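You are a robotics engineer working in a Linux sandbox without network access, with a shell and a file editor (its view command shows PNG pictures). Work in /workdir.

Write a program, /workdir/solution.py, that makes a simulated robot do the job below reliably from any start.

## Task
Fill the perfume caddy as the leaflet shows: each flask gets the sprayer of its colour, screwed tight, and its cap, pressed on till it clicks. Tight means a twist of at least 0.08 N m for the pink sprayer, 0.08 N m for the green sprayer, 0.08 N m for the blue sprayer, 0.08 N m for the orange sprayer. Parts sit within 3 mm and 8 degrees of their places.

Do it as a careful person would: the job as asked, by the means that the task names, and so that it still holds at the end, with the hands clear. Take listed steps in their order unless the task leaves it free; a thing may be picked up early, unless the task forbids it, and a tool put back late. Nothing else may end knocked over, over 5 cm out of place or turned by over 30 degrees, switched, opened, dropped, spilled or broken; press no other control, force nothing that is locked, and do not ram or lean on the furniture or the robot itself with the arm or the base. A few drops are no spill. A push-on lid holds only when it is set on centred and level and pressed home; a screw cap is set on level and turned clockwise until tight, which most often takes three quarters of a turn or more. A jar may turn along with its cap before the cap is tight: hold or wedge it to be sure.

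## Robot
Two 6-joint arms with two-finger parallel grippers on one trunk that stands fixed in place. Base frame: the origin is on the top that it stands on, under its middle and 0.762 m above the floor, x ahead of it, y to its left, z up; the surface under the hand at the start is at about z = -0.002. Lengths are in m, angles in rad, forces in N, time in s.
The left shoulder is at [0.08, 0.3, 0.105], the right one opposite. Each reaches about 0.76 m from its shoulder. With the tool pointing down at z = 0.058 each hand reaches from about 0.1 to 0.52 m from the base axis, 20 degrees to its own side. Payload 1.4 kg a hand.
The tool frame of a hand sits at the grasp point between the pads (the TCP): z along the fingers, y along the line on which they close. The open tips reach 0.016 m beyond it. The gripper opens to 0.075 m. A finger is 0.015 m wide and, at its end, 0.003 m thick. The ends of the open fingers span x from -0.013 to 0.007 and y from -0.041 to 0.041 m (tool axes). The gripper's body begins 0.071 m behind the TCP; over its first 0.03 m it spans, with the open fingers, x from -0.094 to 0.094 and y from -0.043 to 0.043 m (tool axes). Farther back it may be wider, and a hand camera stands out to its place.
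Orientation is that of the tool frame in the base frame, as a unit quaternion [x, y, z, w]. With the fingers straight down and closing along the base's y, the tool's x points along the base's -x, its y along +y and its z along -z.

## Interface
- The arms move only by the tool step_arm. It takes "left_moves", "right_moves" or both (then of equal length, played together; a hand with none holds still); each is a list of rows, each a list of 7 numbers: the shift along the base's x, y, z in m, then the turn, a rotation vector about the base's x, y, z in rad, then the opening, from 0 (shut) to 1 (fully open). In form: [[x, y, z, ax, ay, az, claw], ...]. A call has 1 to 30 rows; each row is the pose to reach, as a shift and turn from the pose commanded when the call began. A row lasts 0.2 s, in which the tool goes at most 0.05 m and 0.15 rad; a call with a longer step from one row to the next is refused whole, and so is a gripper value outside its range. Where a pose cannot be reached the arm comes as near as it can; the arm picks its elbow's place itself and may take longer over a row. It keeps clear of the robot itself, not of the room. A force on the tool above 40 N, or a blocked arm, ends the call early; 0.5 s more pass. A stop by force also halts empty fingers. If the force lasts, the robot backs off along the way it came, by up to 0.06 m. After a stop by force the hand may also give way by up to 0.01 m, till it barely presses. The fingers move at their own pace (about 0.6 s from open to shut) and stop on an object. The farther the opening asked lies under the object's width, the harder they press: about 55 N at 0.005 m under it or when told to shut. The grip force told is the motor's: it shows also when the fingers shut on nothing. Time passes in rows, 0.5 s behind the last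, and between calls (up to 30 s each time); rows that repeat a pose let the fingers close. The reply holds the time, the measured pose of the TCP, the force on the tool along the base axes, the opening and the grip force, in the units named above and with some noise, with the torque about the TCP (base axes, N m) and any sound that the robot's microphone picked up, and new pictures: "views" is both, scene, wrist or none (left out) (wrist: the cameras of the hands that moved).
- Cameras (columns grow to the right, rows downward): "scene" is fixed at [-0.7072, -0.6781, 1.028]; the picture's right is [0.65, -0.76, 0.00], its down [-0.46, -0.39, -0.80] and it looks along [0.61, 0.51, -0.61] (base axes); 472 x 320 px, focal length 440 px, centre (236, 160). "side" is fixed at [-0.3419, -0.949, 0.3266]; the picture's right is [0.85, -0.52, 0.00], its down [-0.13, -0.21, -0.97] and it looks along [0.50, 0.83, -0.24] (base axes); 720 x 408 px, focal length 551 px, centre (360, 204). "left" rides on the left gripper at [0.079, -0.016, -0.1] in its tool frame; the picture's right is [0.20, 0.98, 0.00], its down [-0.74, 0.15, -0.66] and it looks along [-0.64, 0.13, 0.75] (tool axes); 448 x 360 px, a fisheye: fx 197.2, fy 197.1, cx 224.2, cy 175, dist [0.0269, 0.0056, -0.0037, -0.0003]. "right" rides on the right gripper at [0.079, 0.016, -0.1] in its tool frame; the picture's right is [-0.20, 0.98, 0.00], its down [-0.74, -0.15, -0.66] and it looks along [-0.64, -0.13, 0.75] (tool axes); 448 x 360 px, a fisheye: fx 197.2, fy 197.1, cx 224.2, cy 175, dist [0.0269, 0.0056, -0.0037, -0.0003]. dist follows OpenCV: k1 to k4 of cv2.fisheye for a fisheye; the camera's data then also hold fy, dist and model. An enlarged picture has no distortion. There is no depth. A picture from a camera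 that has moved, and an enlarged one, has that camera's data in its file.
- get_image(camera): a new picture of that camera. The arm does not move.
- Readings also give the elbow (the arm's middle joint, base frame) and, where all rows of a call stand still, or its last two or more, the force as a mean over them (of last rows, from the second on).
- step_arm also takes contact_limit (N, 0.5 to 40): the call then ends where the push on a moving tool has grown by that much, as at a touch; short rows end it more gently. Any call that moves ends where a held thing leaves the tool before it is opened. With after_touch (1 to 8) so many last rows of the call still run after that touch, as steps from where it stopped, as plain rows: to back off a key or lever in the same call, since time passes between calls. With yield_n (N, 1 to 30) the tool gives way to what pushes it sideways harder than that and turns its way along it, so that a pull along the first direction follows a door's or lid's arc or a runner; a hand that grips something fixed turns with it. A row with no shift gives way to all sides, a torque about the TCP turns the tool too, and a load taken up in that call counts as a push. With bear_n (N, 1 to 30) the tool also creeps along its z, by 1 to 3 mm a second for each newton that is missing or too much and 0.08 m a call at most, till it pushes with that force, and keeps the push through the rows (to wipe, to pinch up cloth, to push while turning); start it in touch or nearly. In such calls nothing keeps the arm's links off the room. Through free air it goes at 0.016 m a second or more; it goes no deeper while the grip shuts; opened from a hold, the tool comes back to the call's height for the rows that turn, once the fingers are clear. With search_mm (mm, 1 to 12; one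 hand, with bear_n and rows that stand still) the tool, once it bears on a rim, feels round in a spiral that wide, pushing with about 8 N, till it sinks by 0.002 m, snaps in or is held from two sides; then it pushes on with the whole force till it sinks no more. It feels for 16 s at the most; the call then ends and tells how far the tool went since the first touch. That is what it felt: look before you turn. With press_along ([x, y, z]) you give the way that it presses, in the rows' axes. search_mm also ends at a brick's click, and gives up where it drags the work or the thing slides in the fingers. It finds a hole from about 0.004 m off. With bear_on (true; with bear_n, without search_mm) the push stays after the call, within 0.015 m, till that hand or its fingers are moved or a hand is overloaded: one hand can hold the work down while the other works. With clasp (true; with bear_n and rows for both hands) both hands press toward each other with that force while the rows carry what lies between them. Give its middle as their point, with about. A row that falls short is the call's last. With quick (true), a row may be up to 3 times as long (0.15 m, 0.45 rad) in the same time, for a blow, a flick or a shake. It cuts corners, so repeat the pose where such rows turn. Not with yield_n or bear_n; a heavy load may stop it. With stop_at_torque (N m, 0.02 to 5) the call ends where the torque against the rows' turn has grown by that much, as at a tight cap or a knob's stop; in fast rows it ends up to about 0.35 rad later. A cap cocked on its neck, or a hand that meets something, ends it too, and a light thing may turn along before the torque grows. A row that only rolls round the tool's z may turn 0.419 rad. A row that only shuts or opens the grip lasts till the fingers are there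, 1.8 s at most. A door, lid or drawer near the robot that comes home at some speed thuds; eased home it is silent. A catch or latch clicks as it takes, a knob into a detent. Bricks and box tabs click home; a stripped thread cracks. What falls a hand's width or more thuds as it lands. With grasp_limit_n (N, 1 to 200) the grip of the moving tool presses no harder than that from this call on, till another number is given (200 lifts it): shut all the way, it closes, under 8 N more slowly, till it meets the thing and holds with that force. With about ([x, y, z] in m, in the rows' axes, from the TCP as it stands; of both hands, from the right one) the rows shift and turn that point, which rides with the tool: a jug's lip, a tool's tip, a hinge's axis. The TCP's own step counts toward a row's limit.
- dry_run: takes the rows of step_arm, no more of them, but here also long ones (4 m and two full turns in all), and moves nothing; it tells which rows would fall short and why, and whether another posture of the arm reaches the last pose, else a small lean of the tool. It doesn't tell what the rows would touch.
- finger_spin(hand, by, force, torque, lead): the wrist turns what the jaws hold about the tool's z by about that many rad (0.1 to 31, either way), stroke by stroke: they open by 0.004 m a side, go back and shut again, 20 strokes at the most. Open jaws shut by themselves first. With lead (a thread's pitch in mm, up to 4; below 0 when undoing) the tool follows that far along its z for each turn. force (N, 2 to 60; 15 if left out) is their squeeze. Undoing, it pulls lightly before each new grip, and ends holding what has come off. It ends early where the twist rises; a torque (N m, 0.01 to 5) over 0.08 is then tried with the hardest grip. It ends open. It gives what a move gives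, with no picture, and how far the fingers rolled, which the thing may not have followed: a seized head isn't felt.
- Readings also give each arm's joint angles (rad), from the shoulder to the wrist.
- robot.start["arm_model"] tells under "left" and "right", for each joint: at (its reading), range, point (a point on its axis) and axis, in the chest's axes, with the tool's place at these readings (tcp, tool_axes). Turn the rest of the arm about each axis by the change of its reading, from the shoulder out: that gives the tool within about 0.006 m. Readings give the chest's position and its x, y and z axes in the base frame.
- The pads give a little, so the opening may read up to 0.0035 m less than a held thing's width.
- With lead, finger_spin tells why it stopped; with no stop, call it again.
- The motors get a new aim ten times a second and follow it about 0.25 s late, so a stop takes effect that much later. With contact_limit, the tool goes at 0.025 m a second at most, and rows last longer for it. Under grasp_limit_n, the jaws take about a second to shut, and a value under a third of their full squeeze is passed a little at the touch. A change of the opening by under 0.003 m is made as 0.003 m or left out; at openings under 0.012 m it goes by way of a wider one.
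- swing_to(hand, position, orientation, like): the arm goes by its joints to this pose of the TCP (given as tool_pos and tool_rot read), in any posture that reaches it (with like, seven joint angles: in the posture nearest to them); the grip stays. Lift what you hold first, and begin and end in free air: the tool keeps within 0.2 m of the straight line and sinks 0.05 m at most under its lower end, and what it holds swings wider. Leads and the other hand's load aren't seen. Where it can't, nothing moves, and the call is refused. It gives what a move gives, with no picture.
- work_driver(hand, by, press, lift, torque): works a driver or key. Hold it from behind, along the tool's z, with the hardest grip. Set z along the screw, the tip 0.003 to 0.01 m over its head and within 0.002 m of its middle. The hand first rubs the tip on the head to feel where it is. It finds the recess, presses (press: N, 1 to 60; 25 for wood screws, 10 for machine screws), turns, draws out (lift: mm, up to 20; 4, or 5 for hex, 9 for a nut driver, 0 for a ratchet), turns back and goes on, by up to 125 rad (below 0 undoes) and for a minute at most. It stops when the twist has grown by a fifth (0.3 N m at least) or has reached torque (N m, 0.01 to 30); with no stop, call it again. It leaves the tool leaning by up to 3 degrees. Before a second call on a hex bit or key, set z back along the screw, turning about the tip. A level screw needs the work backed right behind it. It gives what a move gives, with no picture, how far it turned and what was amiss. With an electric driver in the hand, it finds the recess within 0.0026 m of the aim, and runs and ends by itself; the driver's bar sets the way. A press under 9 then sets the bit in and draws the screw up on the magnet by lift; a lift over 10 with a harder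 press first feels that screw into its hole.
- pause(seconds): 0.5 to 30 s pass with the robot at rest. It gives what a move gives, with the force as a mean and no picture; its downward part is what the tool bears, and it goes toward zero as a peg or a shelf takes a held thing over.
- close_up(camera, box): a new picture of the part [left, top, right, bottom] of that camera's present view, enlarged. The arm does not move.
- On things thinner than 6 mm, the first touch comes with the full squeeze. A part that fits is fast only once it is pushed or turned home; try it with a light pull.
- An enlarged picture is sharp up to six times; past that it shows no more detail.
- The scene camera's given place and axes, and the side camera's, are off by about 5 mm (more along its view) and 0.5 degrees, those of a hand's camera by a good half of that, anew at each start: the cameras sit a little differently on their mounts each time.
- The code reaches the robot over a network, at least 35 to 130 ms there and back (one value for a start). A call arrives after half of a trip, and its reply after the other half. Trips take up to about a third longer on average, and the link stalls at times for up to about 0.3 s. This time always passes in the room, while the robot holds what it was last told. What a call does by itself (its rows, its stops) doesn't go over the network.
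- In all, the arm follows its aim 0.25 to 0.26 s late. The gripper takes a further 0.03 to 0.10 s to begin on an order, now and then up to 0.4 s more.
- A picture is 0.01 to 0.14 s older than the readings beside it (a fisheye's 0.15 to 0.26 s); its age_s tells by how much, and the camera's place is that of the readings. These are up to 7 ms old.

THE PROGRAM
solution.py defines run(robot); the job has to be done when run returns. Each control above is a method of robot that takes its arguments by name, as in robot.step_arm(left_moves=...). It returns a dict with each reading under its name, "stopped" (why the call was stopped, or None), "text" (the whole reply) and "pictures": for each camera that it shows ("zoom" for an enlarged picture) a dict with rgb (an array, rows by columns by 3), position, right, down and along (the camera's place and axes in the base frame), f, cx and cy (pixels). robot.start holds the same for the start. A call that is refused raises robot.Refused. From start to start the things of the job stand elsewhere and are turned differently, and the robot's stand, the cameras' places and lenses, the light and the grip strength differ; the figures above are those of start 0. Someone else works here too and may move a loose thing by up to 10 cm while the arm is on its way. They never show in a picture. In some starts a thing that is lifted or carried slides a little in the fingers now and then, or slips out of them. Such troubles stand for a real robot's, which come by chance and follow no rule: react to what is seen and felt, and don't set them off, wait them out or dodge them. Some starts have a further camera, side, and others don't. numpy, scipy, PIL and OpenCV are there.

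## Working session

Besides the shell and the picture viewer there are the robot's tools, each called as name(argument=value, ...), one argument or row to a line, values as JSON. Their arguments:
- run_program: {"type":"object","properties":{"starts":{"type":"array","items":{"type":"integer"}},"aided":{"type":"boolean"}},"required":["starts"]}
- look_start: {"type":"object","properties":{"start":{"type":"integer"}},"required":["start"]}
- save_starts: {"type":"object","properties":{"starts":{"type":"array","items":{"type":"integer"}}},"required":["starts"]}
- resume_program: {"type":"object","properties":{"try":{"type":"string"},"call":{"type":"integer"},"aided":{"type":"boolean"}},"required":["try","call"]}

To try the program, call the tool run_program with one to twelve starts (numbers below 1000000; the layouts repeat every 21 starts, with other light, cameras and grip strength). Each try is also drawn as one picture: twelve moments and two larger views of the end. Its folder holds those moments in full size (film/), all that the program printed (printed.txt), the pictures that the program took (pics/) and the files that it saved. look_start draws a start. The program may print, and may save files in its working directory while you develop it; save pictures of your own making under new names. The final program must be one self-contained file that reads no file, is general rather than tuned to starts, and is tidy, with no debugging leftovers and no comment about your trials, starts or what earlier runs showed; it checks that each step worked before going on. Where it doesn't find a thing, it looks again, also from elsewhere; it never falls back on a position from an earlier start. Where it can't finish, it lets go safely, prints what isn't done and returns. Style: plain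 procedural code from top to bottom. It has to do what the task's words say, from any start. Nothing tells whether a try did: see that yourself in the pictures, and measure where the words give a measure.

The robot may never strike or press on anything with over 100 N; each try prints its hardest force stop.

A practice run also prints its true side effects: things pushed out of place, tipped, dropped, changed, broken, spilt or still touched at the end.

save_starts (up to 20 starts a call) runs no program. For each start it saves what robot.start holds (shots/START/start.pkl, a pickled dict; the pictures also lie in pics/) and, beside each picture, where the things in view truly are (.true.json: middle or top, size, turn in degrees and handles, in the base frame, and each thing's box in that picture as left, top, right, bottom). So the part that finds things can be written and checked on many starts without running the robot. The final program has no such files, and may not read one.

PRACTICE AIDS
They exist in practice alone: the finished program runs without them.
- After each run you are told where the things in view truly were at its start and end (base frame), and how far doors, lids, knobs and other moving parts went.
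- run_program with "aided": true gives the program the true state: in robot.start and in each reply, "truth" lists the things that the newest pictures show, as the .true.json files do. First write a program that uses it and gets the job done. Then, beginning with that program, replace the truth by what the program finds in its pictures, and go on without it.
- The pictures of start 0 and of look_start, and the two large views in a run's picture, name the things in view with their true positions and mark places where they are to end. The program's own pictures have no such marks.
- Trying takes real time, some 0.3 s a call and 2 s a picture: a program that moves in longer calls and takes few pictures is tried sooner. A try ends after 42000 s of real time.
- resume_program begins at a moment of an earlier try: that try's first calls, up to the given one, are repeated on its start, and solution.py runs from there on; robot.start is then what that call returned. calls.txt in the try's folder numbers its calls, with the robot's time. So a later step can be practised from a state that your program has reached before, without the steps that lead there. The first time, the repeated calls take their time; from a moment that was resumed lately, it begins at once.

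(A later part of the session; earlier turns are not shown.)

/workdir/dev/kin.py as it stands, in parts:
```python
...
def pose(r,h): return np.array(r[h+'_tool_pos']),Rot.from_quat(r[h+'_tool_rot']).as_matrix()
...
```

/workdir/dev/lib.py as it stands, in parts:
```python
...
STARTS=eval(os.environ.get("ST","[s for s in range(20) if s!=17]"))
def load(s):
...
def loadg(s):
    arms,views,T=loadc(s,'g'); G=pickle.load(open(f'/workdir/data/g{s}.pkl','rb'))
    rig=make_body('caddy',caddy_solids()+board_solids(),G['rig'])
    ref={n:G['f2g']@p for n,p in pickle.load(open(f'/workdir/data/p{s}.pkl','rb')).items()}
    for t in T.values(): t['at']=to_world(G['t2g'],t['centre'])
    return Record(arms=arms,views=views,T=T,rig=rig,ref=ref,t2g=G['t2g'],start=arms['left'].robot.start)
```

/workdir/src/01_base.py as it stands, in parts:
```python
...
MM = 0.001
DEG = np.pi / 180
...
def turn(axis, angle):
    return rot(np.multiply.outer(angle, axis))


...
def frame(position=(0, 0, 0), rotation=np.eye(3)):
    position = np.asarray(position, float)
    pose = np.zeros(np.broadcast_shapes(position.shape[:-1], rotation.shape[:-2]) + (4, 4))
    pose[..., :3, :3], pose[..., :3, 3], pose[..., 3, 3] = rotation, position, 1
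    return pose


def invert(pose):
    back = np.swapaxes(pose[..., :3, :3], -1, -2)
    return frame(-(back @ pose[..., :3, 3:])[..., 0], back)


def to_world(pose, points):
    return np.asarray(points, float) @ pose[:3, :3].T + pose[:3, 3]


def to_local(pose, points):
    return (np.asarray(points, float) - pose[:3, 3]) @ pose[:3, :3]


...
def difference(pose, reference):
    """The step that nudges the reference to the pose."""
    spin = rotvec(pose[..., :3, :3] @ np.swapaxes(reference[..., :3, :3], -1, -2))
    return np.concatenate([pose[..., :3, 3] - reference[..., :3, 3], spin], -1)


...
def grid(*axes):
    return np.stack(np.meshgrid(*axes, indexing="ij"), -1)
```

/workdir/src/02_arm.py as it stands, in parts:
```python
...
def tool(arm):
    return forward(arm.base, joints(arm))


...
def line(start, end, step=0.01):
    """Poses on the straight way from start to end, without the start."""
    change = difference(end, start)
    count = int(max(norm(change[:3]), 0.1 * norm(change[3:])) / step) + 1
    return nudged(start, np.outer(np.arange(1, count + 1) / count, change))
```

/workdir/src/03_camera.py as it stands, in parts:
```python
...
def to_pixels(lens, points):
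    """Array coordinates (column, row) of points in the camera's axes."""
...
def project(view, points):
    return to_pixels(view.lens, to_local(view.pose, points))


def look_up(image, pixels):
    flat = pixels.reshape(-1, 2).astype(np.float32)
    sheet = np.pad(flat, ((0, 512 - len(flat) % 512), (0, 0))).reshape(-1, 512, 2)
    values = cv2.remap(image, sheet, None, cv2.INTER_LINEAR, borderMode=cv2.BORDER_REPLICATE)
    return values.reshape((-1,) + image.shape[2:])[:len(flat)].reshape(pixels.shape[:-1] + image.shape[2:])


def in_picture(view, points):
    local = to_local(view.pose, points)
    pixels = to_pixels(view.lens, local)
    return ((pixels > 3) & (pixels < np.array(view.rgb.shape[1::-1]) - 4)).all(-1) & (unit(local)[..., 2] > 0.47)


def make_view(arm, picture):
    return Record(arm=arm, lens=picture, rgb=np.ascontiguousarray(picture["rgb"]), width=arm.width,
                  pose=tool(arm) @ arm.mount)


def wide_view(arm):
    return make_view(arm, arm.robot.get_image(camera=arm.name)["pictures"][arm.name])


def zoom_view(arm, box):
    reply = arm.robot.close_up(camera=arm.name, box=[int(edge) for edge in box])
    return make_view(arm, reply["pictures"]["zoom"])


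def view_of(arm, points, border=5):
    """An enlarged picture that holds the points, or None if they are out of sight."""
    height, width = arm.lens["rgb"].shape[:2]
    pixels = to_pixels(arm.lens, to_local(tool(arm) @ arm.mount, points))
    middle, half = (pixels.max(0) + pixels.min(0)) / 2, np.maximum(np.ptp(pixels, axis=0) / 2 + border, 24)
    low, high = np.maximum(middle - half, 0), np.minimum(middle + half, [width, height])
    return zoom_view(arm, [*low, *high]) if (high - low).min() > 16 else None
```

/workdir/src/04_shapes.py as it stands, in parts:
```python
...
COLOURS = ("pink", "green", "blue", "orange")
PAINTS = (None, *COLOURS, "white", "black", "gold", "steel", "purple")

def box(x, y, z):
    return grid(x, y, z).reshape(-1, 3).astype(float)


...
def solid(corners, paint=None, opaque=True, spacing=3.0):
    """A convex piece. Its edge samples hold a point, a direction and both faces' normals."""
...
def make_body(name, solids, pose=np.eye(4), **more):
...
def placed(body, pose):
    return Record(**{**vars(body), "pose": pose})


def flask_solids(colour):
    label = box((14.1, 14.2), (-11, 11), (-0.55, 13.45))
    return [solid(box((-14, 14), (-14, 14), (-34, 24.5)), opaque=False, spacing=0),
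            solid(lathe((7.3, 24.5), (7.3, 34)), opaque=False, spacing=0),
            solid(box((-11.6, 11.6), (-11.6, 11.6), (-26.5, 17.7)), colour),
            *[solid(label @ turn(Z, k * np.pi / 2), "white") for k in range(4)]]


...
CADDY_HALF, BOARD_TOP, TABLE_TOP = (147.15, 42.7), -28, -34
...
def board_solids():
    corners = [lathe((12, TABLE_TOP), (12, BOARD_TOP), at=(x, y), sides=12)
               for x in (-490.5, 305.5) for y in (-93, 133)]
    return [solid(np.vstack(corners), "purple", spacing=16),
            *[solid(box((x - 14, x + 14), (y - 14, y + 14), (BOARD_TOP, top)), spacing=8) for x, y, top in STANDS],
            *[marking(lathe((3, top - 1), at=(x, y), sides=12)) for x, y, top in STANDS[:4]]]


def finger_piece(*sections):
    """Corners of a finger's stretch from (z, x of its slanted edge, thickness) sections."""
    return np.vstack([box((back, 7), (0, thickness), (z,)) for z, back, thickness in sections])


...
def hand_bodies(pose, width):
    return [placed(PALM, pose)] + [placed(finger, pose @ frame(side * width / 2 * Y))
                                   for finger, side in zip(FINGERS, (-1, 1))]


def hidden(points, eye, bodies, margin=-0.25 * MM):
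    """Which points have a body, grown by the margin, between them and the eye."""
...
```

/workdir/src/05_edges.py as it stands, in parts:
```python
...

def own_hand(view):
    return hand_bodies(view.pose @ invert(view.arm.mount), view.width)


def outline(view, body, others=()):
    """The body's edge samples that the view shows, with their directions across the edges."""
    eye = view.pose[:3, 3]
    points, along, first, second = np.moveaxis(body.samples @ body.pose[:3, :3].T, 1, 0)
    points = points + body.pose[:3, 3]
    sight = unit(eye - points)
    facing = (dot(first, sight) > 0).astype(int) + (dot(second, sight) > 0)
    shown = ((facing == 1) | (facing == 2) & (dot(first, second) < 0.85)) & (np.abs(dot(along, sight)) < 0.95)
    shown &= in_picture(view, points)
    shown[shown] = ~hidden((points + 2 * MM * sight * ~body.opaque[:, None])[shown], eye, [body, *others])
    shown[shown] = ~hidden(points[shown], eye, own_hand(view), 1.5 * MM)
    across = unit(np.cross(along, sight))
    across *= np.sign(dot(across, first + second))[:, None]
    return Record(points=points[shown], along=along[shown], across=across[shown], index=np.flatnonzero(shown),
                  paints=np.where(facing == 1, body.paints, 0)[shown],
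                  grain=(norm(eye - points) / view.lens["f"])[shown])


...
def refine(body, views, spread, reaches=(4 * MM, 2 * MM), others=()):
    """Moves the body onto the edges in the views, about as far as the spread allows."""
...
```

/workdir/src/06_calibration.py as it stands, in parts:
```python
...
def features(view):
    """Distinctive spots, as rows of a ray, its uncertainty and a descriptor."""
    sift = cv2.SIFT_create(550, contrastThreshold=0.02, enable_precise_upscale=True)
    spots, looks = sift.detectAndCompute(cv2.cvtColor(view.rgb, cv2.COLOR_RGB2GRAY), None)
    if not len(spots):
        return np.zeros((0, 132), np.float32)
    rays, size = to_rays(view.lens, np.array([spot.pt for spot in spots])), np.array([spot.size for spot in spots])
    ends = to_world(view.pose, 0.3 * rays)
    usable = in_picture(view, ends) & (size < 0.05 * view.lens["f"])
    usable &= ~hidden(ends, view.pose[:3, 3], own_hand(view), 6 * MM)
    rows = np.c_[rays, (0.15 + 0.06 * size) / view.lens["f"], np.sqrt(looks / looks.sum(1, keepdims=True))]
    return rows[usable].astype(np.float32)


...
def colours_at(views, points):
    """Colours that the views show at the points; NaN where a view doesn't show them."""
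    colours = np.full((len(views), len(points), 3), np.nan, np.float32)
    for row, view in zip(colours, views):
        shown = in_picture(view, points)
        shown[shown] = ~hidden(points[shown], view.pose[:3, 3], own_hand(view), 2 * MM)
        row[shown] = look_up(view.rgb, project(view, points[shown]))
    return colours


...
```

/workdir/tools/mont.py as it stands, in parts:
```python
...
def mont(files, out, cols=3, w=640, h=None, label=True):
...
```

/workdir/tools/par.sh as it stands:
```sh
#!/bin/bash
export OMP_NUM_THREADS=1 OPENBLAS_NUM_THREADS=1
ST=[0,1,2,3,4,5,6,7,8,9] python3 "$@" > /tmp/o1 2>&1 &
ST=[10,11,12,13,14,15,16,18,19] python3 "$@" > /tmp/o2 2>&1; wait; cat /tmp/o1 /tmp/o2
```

View /tmp/m.png

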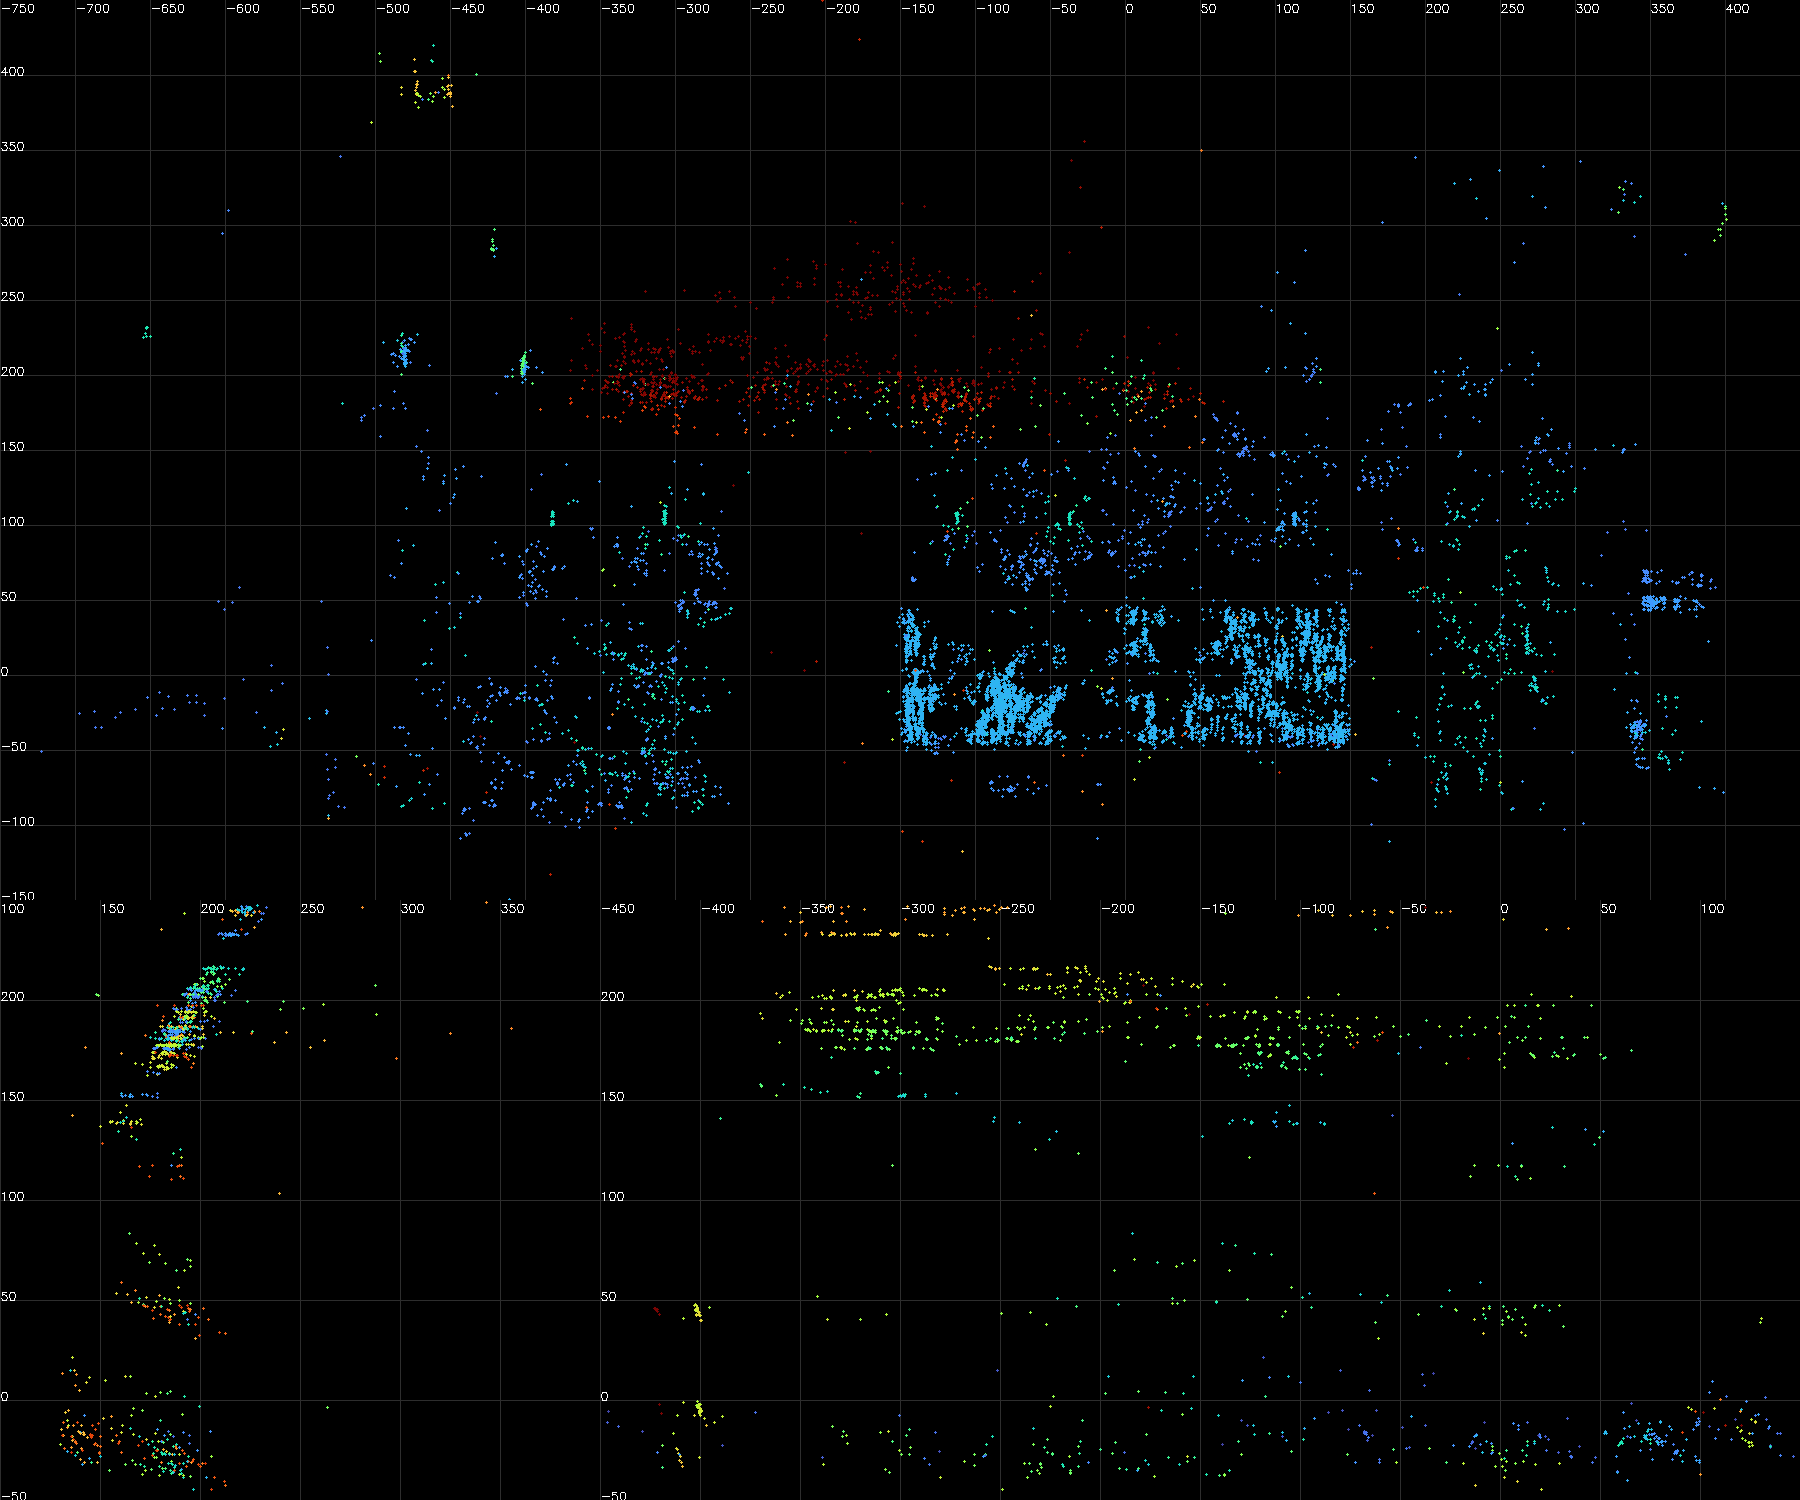

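```bash
cd /workdir && cat > /tmp/a.py <<'E'
exec(open('/workdir/dev/lib.py').read())
D=loadg(8)
c=to_world(D.rig.pose,np.array([-150,180,80])*MM)
V=[v for v in D.views if v.tag=='wide' and in_picture(v,c)]
print([v.stop for v in V])
mont([(255*(v.rgb[...,::-1]/255.)**.7).astype(np.uint8) for v in V if v.stop in[('right',7),('right',8),('right',9),('right',10),('right',11),('left',4),('left',6),('left',9),('left',11)]],'/tmp/m.png',3,600)
E
python3 /tmp/a.py
```

```text
[('right', 0), ('right', 5), ('right', 6), ('right', 7), ('right', 8), ('right', 9), ('right', 10), ('right', 11), ('right', 13), ('left', 0), ('left', 3), ('left', 4), ('left', 5), ('left', 6), ('left', 7), ('left', 8), ('left', 9), ('left', 11)]
```

View /tmp/m.png

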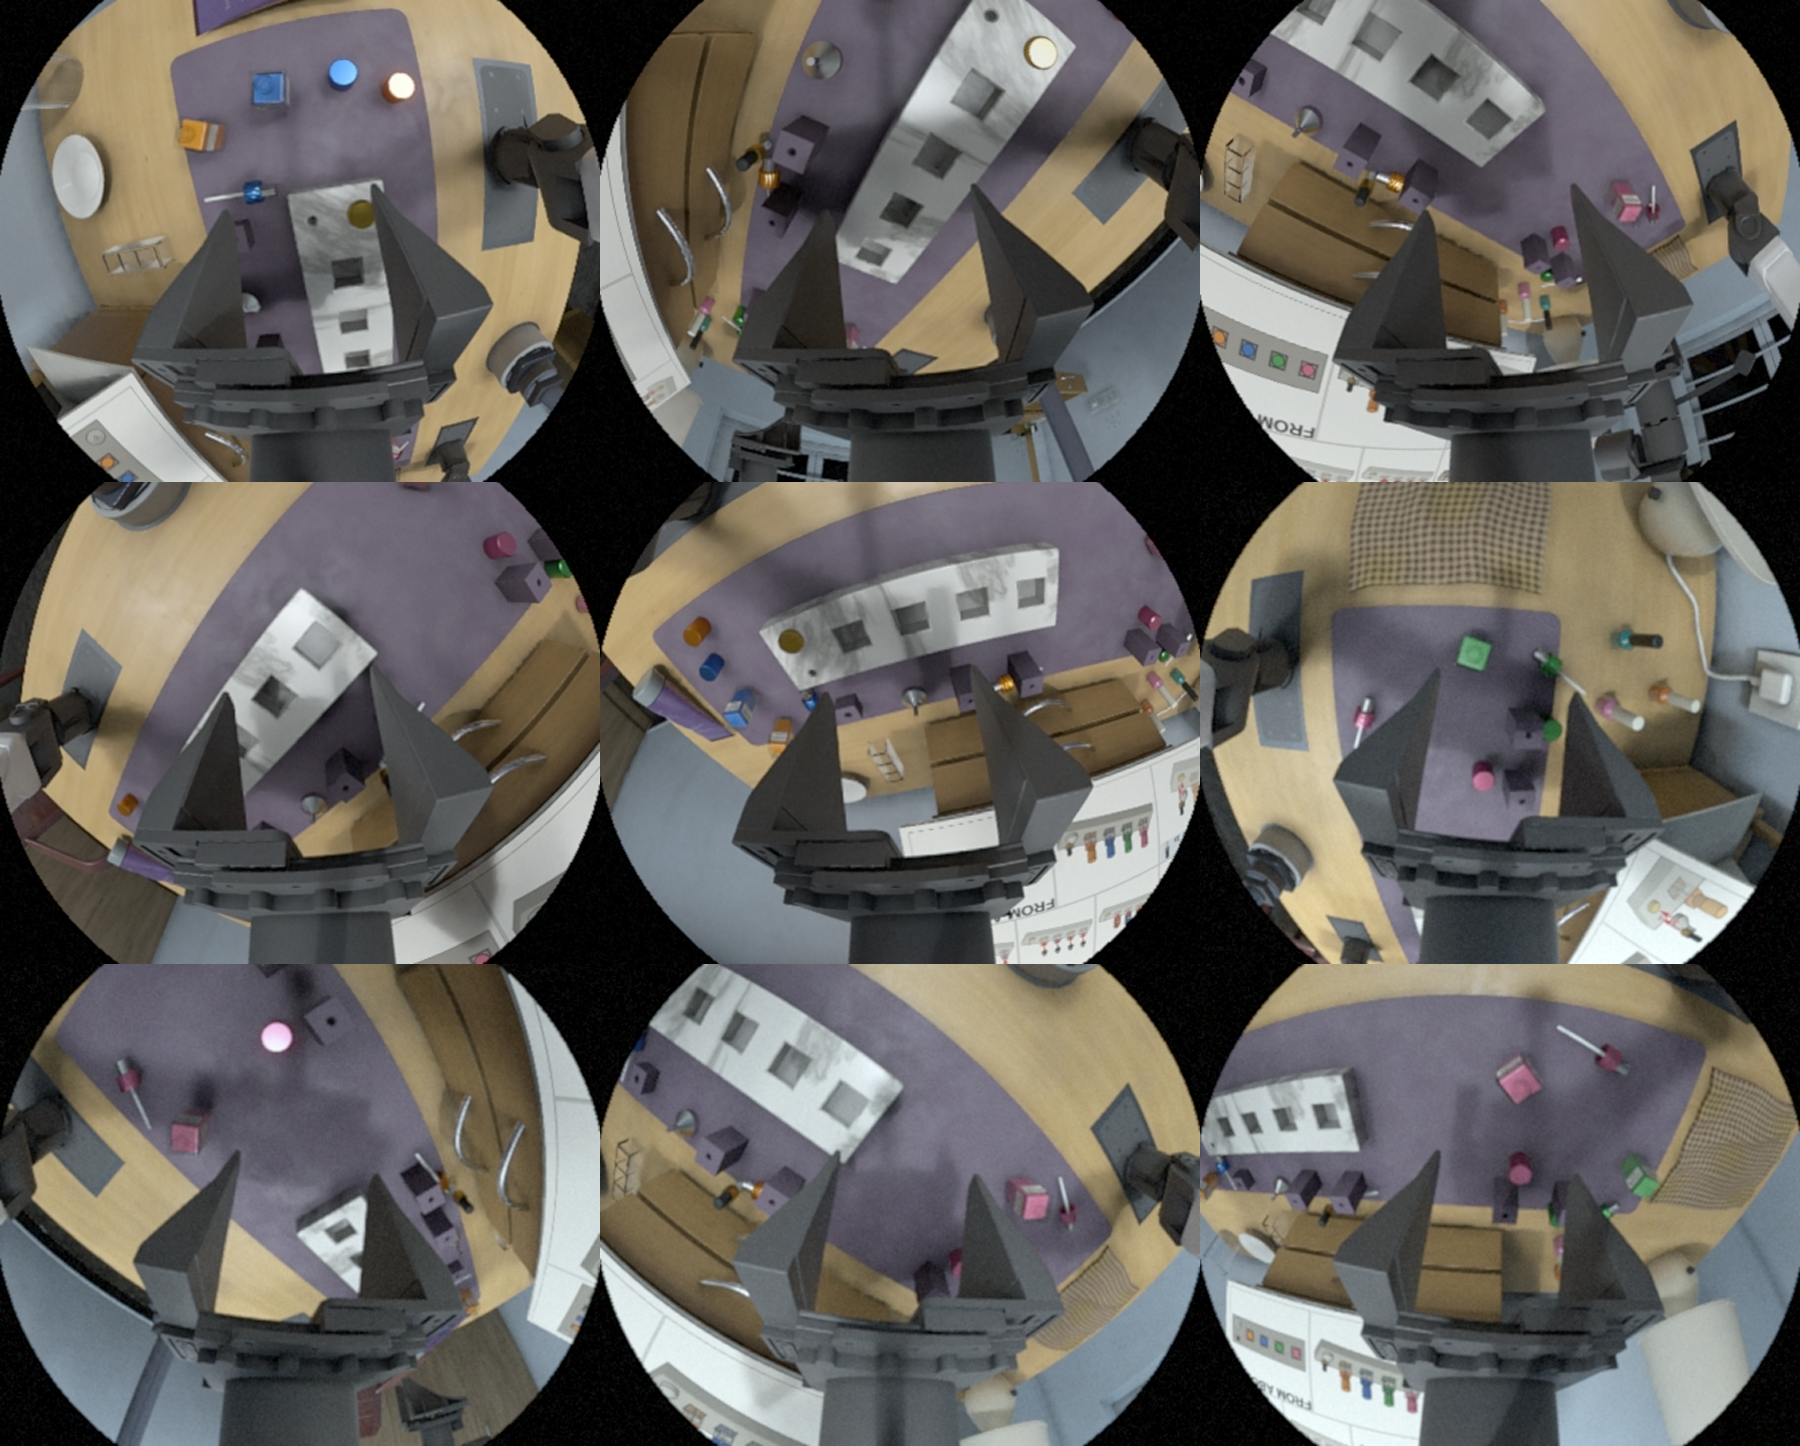

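```bash
cd /workdir && cat > /tmp/a.py <<'E'
exec(open('/workdir/dev/lib.py').read())
import warnings; warnings.simplefilter('ignore')
from scipy.optimize import minimize
ims=[]
for s in (8,3):
    D=loadg(s); V=[v for v in D.views if v.tag=='wide']
    def plane(p,us,ws,z0): 
        G=grid(ws,us); P=np.stack([G[...,1],p[0]+p[1]*(G[...,1]+150)/100+G[...,0]*np.sin(p[2]*DEG),z0+G[...,0]*np.cos(p[2]*DEG)],-1)
        n=np.r_[0,-np.cos(p[2]*DEG),np.sin(p[2]*DEG)]
        VV=[v for v in V if (to_local(D.rig.pose,v.pose[:3,3])*1000-P[0,0])@n>60]
        return colours_at(VV,to_world(D.rig.pose,P.reshape(-1,3)*MM)).reshape(len(VV),len(ws),len(us),3)
    def cost(p,us,ws,z0):
        g=np.log(plane(p,us,ws,z0).mean(-1)+10); g=g-ndimage.uniform_filter(np.nan_to_num(g),(1,5,5))/ndimage.uniform_filter(np.isfinite(g)*1.,(1,5,5)); return -np.nanmean((np.nansum(g,0)/(np.isfinite(g).sum(0)+2))**2)
    for z0,tilt,ws,W in((0,0,np.arange(-30,110,3.),np.arange(-60,160,.5)),(140,30,np.arange(0,200,3.),np.arange(-40,360,.5))):
        us=np.arange(-300,20,3.); y=min((cost([y,0,tilt],us,ws,z0),y) for y in range(145,200,4))[1]
        r=minimize(lambda p:cost([*p[:2],p[2]*(tilt>0)],us,ws,z0),[y,0,tilt],method='Nelder-Mead',options=dict(maxfev=50,initial_simplex=np.array([y,0,tilt])+np.r_[[[0,0,0]],np.diag([3,1.5,2])])); print(s,r.x)
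        U=np.arange(-450,150,.5); im=np.nan_to_num(np.nanmedian(plane([*r.x[:2],r.x[2]*(tilt>0)],U,W,z0),0))[::-1,:,::-1]; im=np.ascontiguousarray((255*(im/255)**.7).astype(np.uint8))
        for x in range(-400,150,50): cv2.line(im,((x+450)*2,0),((x+450)*2,20),(0,0,255)); cv2.putText(im,str(x),((x+450)*2,32),0,.5,(0,0,255))
        for w in range(-50,400,50): yy=int((W[-1]-w)*2); cv2.line(im,(0,yy),(40,yy),(0,0,255)); cv2.putText(im,str(w),(0,yy),0,.5,(0,0,255))
        ims.append(im)
cv2.imwrite('/tmp/m.png',np.vstack(ims[:3]))
E
python3 /tmp/a.py
```

```text
8 [182.75  -1.17   0.69]
8 [163.77  -1.39  29.71]
3 [186.12   2.87  -2.95]
3 [167.27   2.46  29.82]
```

View /tmp/m.png

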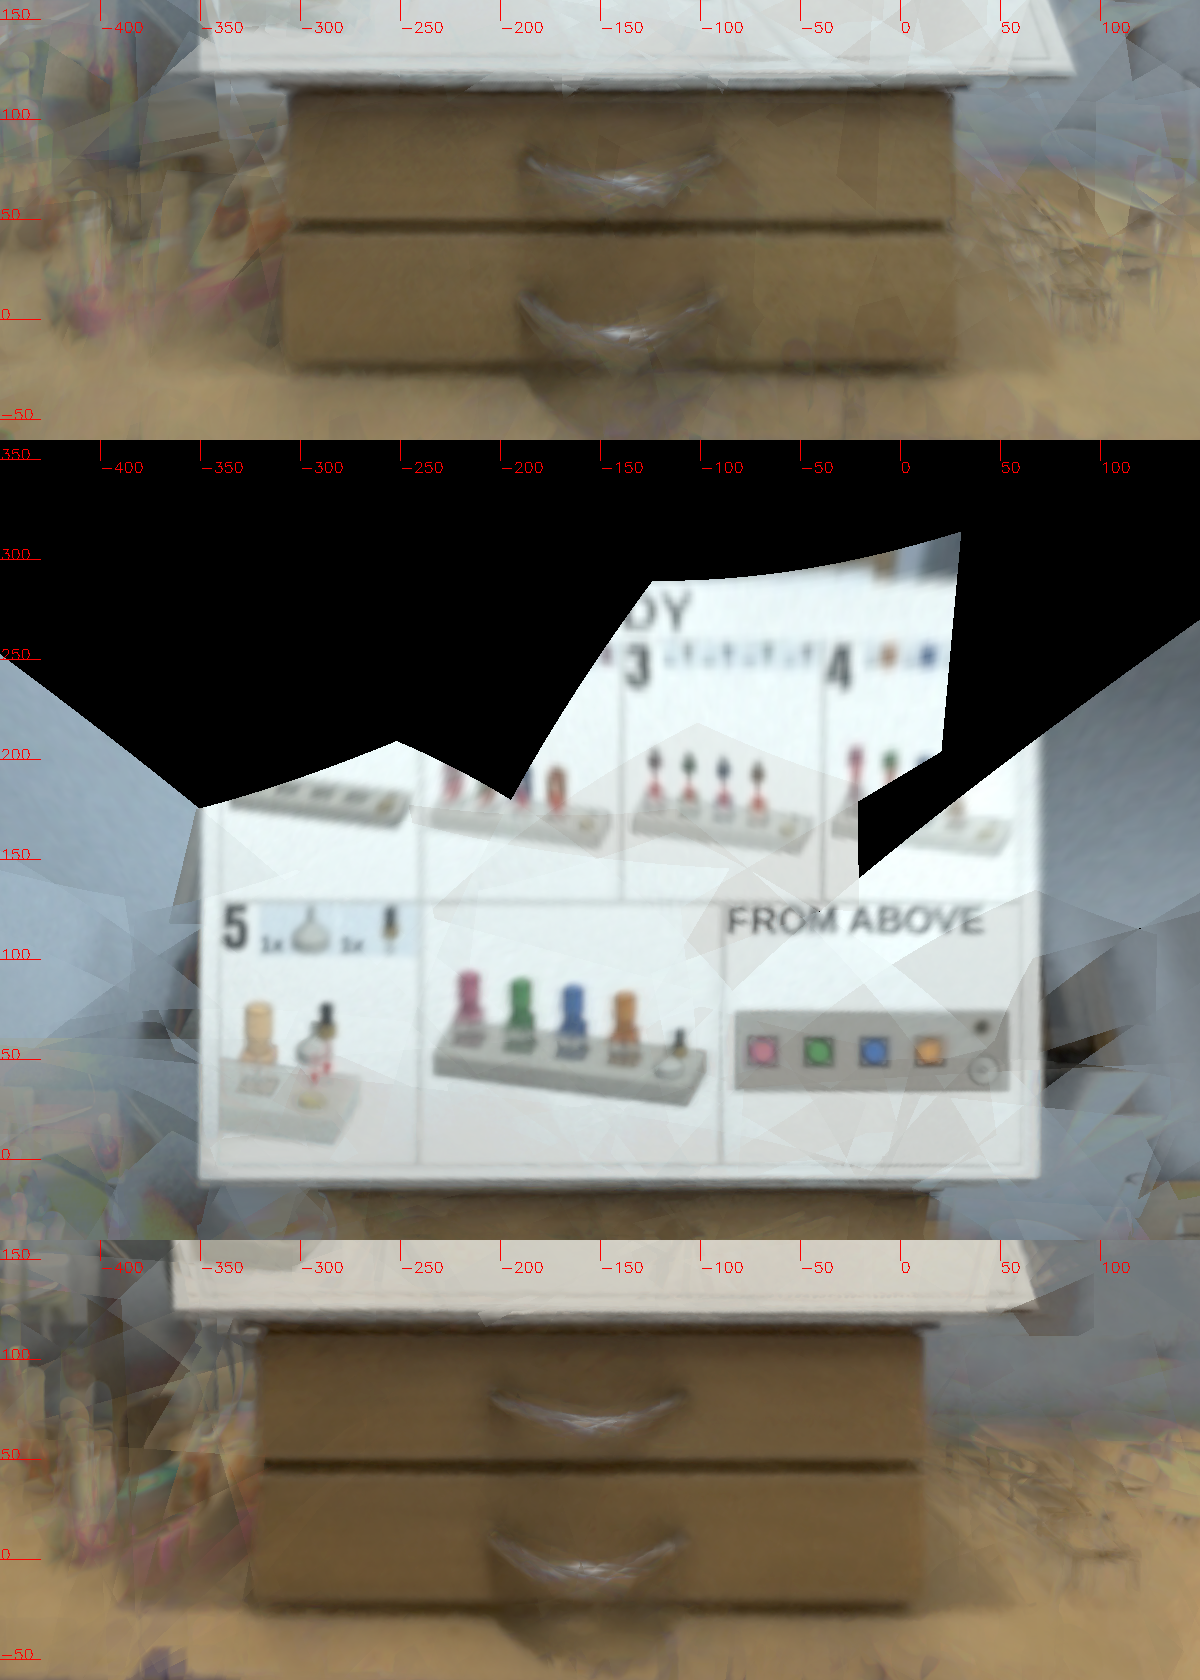

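```bash
cd /workdir && python3 - <<'E'
s=open('src/03_camera.py').read()
a=s.index("def in_picture"); b=s.index("def wide_view")
s=s[:a]+'''def in_picture(view, points):
    local = to_local(view.pose, points)
    return (look_up(view.clear, to_pixels(view.lens, local)) > 0) & (local[..., 2] > 0.01)


def cover(view, clouds, margin=0.012):
    """The pixels that convex clouds of points cover, with a margin given as an angle."""
    image = np.ones(view.rgb.shape[:2], np.uint8)
    for points in clouds:
        points = points[to_local(view.pose, points)[:, 2] > 0.01]
        if len(points):
            cv2.fillConvexPoly(image, cv2.convexHull(np.clip(project(view, points), -3e4, 3e4).astype(np.int32)), 0)
    return cv2.distanceTransform(image, cv2.DIST_L2, 3) <= margin * view.lens["f"]


def make_view(arm, picture):
    """A picture with its camera's pose and a mask of the pixels that show the room."""
    view = Record(arm=arm, lens=picture, rgb=np.ascontiguousarray(picture["rgb"]), pose=tool(arm) @ arm.mount)
    clear = ~cover(view, edge_clouds(hand_bodies(tool(arm), arm.width)))
    if picture.get("model") == "fisheye":
        rows, columns = np.indices(clear.shape)
        clear &= np.hypot(rows - picture["cy"], columns - picture["cx"]) < 1.12 * picture["f"]
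    view.clear = np.pad(clear[3:-3, 3:-3], 3).astype(np.uint8)
    return view


'''+s[b:]
open('src/03_camera.py','w').write(s)
s=open('src/04_shapes.py').read()
s=s.replace('''def flask_solids(''','''def edge_clouds(bodies):
    return [to_world(body.pose, np.vstack([piece.corners, piece.samples[:, 0]]))
            for body in bodies for piece in body.solids]


def flask_solids(''',1)
s=s.replace('''def finger_piece(''','''def chest_solids():
    """The chest of drawers behind the board, with its handles and the leaflet on its easel."""
    handles = [np.vstack([box((-x, x), (y, 0), (z - 5, z + 5)) for x, y in ((54, -1), (40, -21), (18, -34))])
               for z in (12, 81)]
    leaflet = box((-210, 210), (0, 3), (-10, 292)) @ turn(X, 30 * DEG) + (0, -19, 140)
    return [*[solid(box((-165.5, 165.5), (0, 12), z), spacing=12) for z in ((-22, 43), (49, 113))],
            solid(box((-170, 170), (6, 220), (TABLE_TOP, 127)), spacing=0),
            solid(leaflet, "white", spacing=12),
            solid(np.vstack([leaflet, box((-210, 210), (160,), (127,))]), opaque=False, spacing=0),
            *[solid(corners, opaque=False, spacing=0) for corners in handles]]


def finger_piece(''',1)
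open('src/04_shapes.py','w').write(s)
s=open('src/05_edges.py').read()
a=s.index("def own_hand"); b=s.index("def outline")
s=s[:a]+s[b:]
s=s.replace("    shown[shown] = ~hidden(points[shown], eye, own_hand(view), 1.5 * MM)\n","")
open('src/05_edges.py','w').write(s)
s=open('src/06_calibration.py').read()
s=s.replace('''    ends = to_world(view.pose, 0.3 * rays)
    usable = in_picture(view, ends) & (size < 0.05 * view.lens["f"])
    usable &= ~hidden(ends, view.pose[:3, 3], own_hand(view), 6 * MM)
''','''    usable = in_picture(view, to_world(view.pose, rays)) & (size < 0.05 * view.lens["f"])
''')
s=s.replace("        shown[shown] = ~hidden(points[shown], view.pose[:3, 3], own_hand(view), 2 * MM)\n","")
open('src/06_calibration.py','w').write(s)
E
cat > /tmp/a.py <<'E'
exec(open('/workdir/dev/lib.py').read())
def find_chest(views, rig):
    model = make_body("chest", chest_solids())
    chests = [placed(model, rig.pose @ frame([x, y, 0])) for x in np.arange(-0.27, 0, 0.03) for y in (0.17, 0.19, 0.21)]
    spread = np.array([0.02, 0.02, 0.001, 0.001, 0.001, 0.05])
    chest = max(chests, key=lambda each: refine(each, views, spread, (0.024, 0.008), [rig]))
    return chest, refine(chest, views, spread, (0.006,), [rig])
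ims=[]
for s in STARTS:
    D=loadg(s); V=[v for v in D.views if v.tag=='wide']; t=time.time(); c,f=find_chest(V,D.rig)
    print(s,round(f,2),difference(invert(D.rig.pose)@c.pose,np.eye(4))*np.repeat([1000,57],3),round(time.time()-t,1),flush=True)
    pickle.dump(c.pose,open(f'data/ch{s}.pkl','wb'))
E
tools/par.sh /tmp/a.py
```

```text
0 0.68 [-178.24  183.12    0.64    0.03    0.05   -1.14] 3.9
1 0.68 [-140.57  187.26    0.35    0.04    0.04    0.82] 3.6
2 0.65 [-156.66  189.58    0.38    0.09    0.03   -0.55] 3.3
3 0.7 [-155.59  186.87    0.11    0.06   -0.02    1.53] 3.6
4 0.66 [-185.88  192.44    0.18    0.07    0.03   -0.08] 4.0
5 0.63 [-152.81  180.61    0.38    0.06    0.06   -0.06] 3.9
6 0.6 [-174.59  192.49   -1.24    0.05   -0.27   -0.23] 4.2
7 0.62 [-162.5   176.19    0.49    0.08    0.05   -1.38] 3.8
8 0.65 [-140.28  183.08    0.3     0.11    0.01   -0.68] 3.4
9 0.67 [-169.84  178.92    0.35    0.02    0.04   -2.28] 3.7
10 0.62 [-174.74  186.7     0.27    0.09    0.01   -0.9 ] 3.9
11 0.62 [-153.01  180.73    0.1     0.13    0.06   -0.03] 4.1
12 0.65 [-139.53  185.26    0.37    0.08    0.05    1.32] 3.2
13 0.66 [-130.61  184.86    0.48    0.06    0.02   -0.04] 4.1
14 0.66 [-161.95  182.33    0.32    0.09    0.03    2.01] 4.0
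15 0.67 [-135.47  177.48    0.57    0.03    0.02   -2.95] 4.0
16 0.65 [-155.24  177.6     0.68    0.03    0.04   -1.42] 4.2
18 0.63 [-152.36  180.3     0.18    0.08    0.05   -0.01] 4.1
19 0.68 [-162.89  189.12    0.16    0.07    0.03   -0.31] 3.5
```

```bash
cd /workdir && cat > src/07_finding.py <<'E'


# ---------------------------------------------------------------- finding the things

def find_chest(views, rig):
    """Looks for the chest along the board's far side. Returns it and how well it fits."""
    model = make_body("chest", chest_solids())
    chests = [placed(model, rig.pose @ frame([x, y, 0])) for x in np.arange(-0.27, 0, 0.03) for y in (0.17, 0.2)]
    spread = np.array([0.02, 0.02, 0.001, 0.001, 0.001, 0.05])
    chest = max(chests, key=lambda each: refine(each, views, spread, (0.024, 0.008), [rig]))
    return chest, refine(chest, views, spread, (0.006,), [rig])


def learn_light(arm, views, rig):
    """Notes how this arm's camera renders the caddy, the board and the table."""
    def typical(xs, ys, z):
        points = to_world(rig.pose, box(xs, ys, (z,)) * MM)
        return np.nanmedian(colours_at([view for view in views if view.arm is arm], points), (0, 1))
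    white = typical(range(-140, 100, 10), (-35, -25, 25, 35), 0)
    arm.light = Record(white=white, board=typical(range(-480, 300, 20), (-90, -70, 70), BOARD_TOP) / white,
                       table=typical(range(-480, 300, 20), (-140, -120), TABLE_TOP) / white)


def paint_map(view):
    """For each pixel, one bit for every paint that it could show."""
    if not hasattr(view, "paints"):
        light = view.arm.light
        rgb = cv2.GaussianBlur(view.rgb.astype(np.float32) + 1, (0, 0), 0.3 + view.lens["f"] / 600) / light.white
        hue, depth, value = cv2.split(cv2.cvtColor(rgb, cv2.COLOR_RGB2HSV))
        tint = rgb / (rgb @ np.ones((3, 1), np.float32))
        board, table = [cv2.absdiff(tint, (*(ground / ground.sum()).tolist(), 0)) @ np.ones(3, np.float32)
                        for ground in (light.board, light.table)]
        warm = depth > 1.15 - light.table.min() / light.table.max()
        grey = (depth < 0.3) & (board > 0.07) & (table > 0.12)
        masks = dict(pink=(hue > 315) & (depth > 0.3), green=(abs(hue - 125) < 30) & (depth > 0.3),
                     blue=(abs(hue - 217) < 16) & (depth > 0.45), orange=(abs(hue - 25) < 16) & warm,
                     gold=(abs(hue - 42) < 14) & warm, white=(depth < 0.17) & (value > 1.2 * light.board.max()),
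                     black=(depth < 0.35) & (value < 0.7 * light.board.max()), steel=grey,
                     ground=(board < 0.06) | (table < 0.11))
        view.paints = sum(mask.astype(np.uint16) << PAINTS.index(paint) for paint, mask in masks.items())
    return view.paints


def painted(view, paint):
    return (paint_map(view) >> PAINTS.index(paint) & 1).astype(np.uint8)
E
sed -i 's/"steel", "purple")/"steel", "ground")/; s/solid(np.vstack(corners), "purple", spacing=16)/solid(np.vstack(corners), spacing=16)/' src/04_shapes.py
cat >> dev/lib.py <<'E'
def loadw(s):
    D=loadg(s); D.wide=[v for v in D.views if v.tag=='wide']; D.sv=[v for v in D.views if v.tag in('wide','tile')]
    for a in D.arms.values(): learn_light(a,D.wide,D.rig)
    D.chest=make_body('chest',chest_solids(),pickle.load(open(f'/workdir/data/ch{s}.pkl','rb'))); return D
def show_paints(v):
    im=np.zeros(v.rgb.shape,np.uint8)
    for p,c in dict(ground=(70,40,40),black=(90,90,0),steel=(140,140,140),white=(255,255,255),gold=(0,255,255),orange=(0,128,255),pink=(180,100,255),green=(0,200,0),blue=(255,80,0)).items(): im[painted(v,p)>0]=c
    return im*v.clear[...,None]
E
cat > /tmp/a.py <<'E'
exec(open('/workdir/dev/lib.py').read())
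ims=[]
for s,st in ((8,('right',12)),(12,('right',0)),(7,('right',11)),(16,('left',0))):
    D=loadw(s); print(D.arms['right'].light)
    for v in [v for v in D.sv if v.stop==st][:3:2]:
        t=time.time(); paint_map(v); print(time.time()-t)
        ims+=[(255*(v.rgb[...,::-1]/255.)**.7).astype(np.uint8),show_paints(v)]
mont(ims,'/tmp/m.png',4,440)
E
python3 /tmp/a.py
```

```text
namespace(white=array([142. , 146.5, 144.5], dtype=float32), board=array([0.5 , 0.44, 0.53], dtype=float32), table=array([1.04, 0.85, 0.56], dtype=float32))
0.014266490936279297
0.01512908935546875
namespace(white=array([163., 162., 155.], dtype=float32), board=array([0.51, 0.45, 0.54], dtype=float32), table=array([1.06, 0.88, 0.57], dtype=float32))
0.01197195053100586
0.01364898681640625
namespace(white=array([140., 131., 120.], dtype=float32), board=array([0.56, 0.49, 0.59], dtype=float32), table=array([1.2 , 0.98, 0.64], dtype=float32))
0.011222600936889648
0.014950752258300781
namespace(white=array([168., 170., 169.], dtype=float32), board=array([0.55, 0.48, 0.57], dtype=float32), table=array([1.18, 0.98, 0.66], dtype=float32))
0.01068258285522461
0.014263153076171875
```

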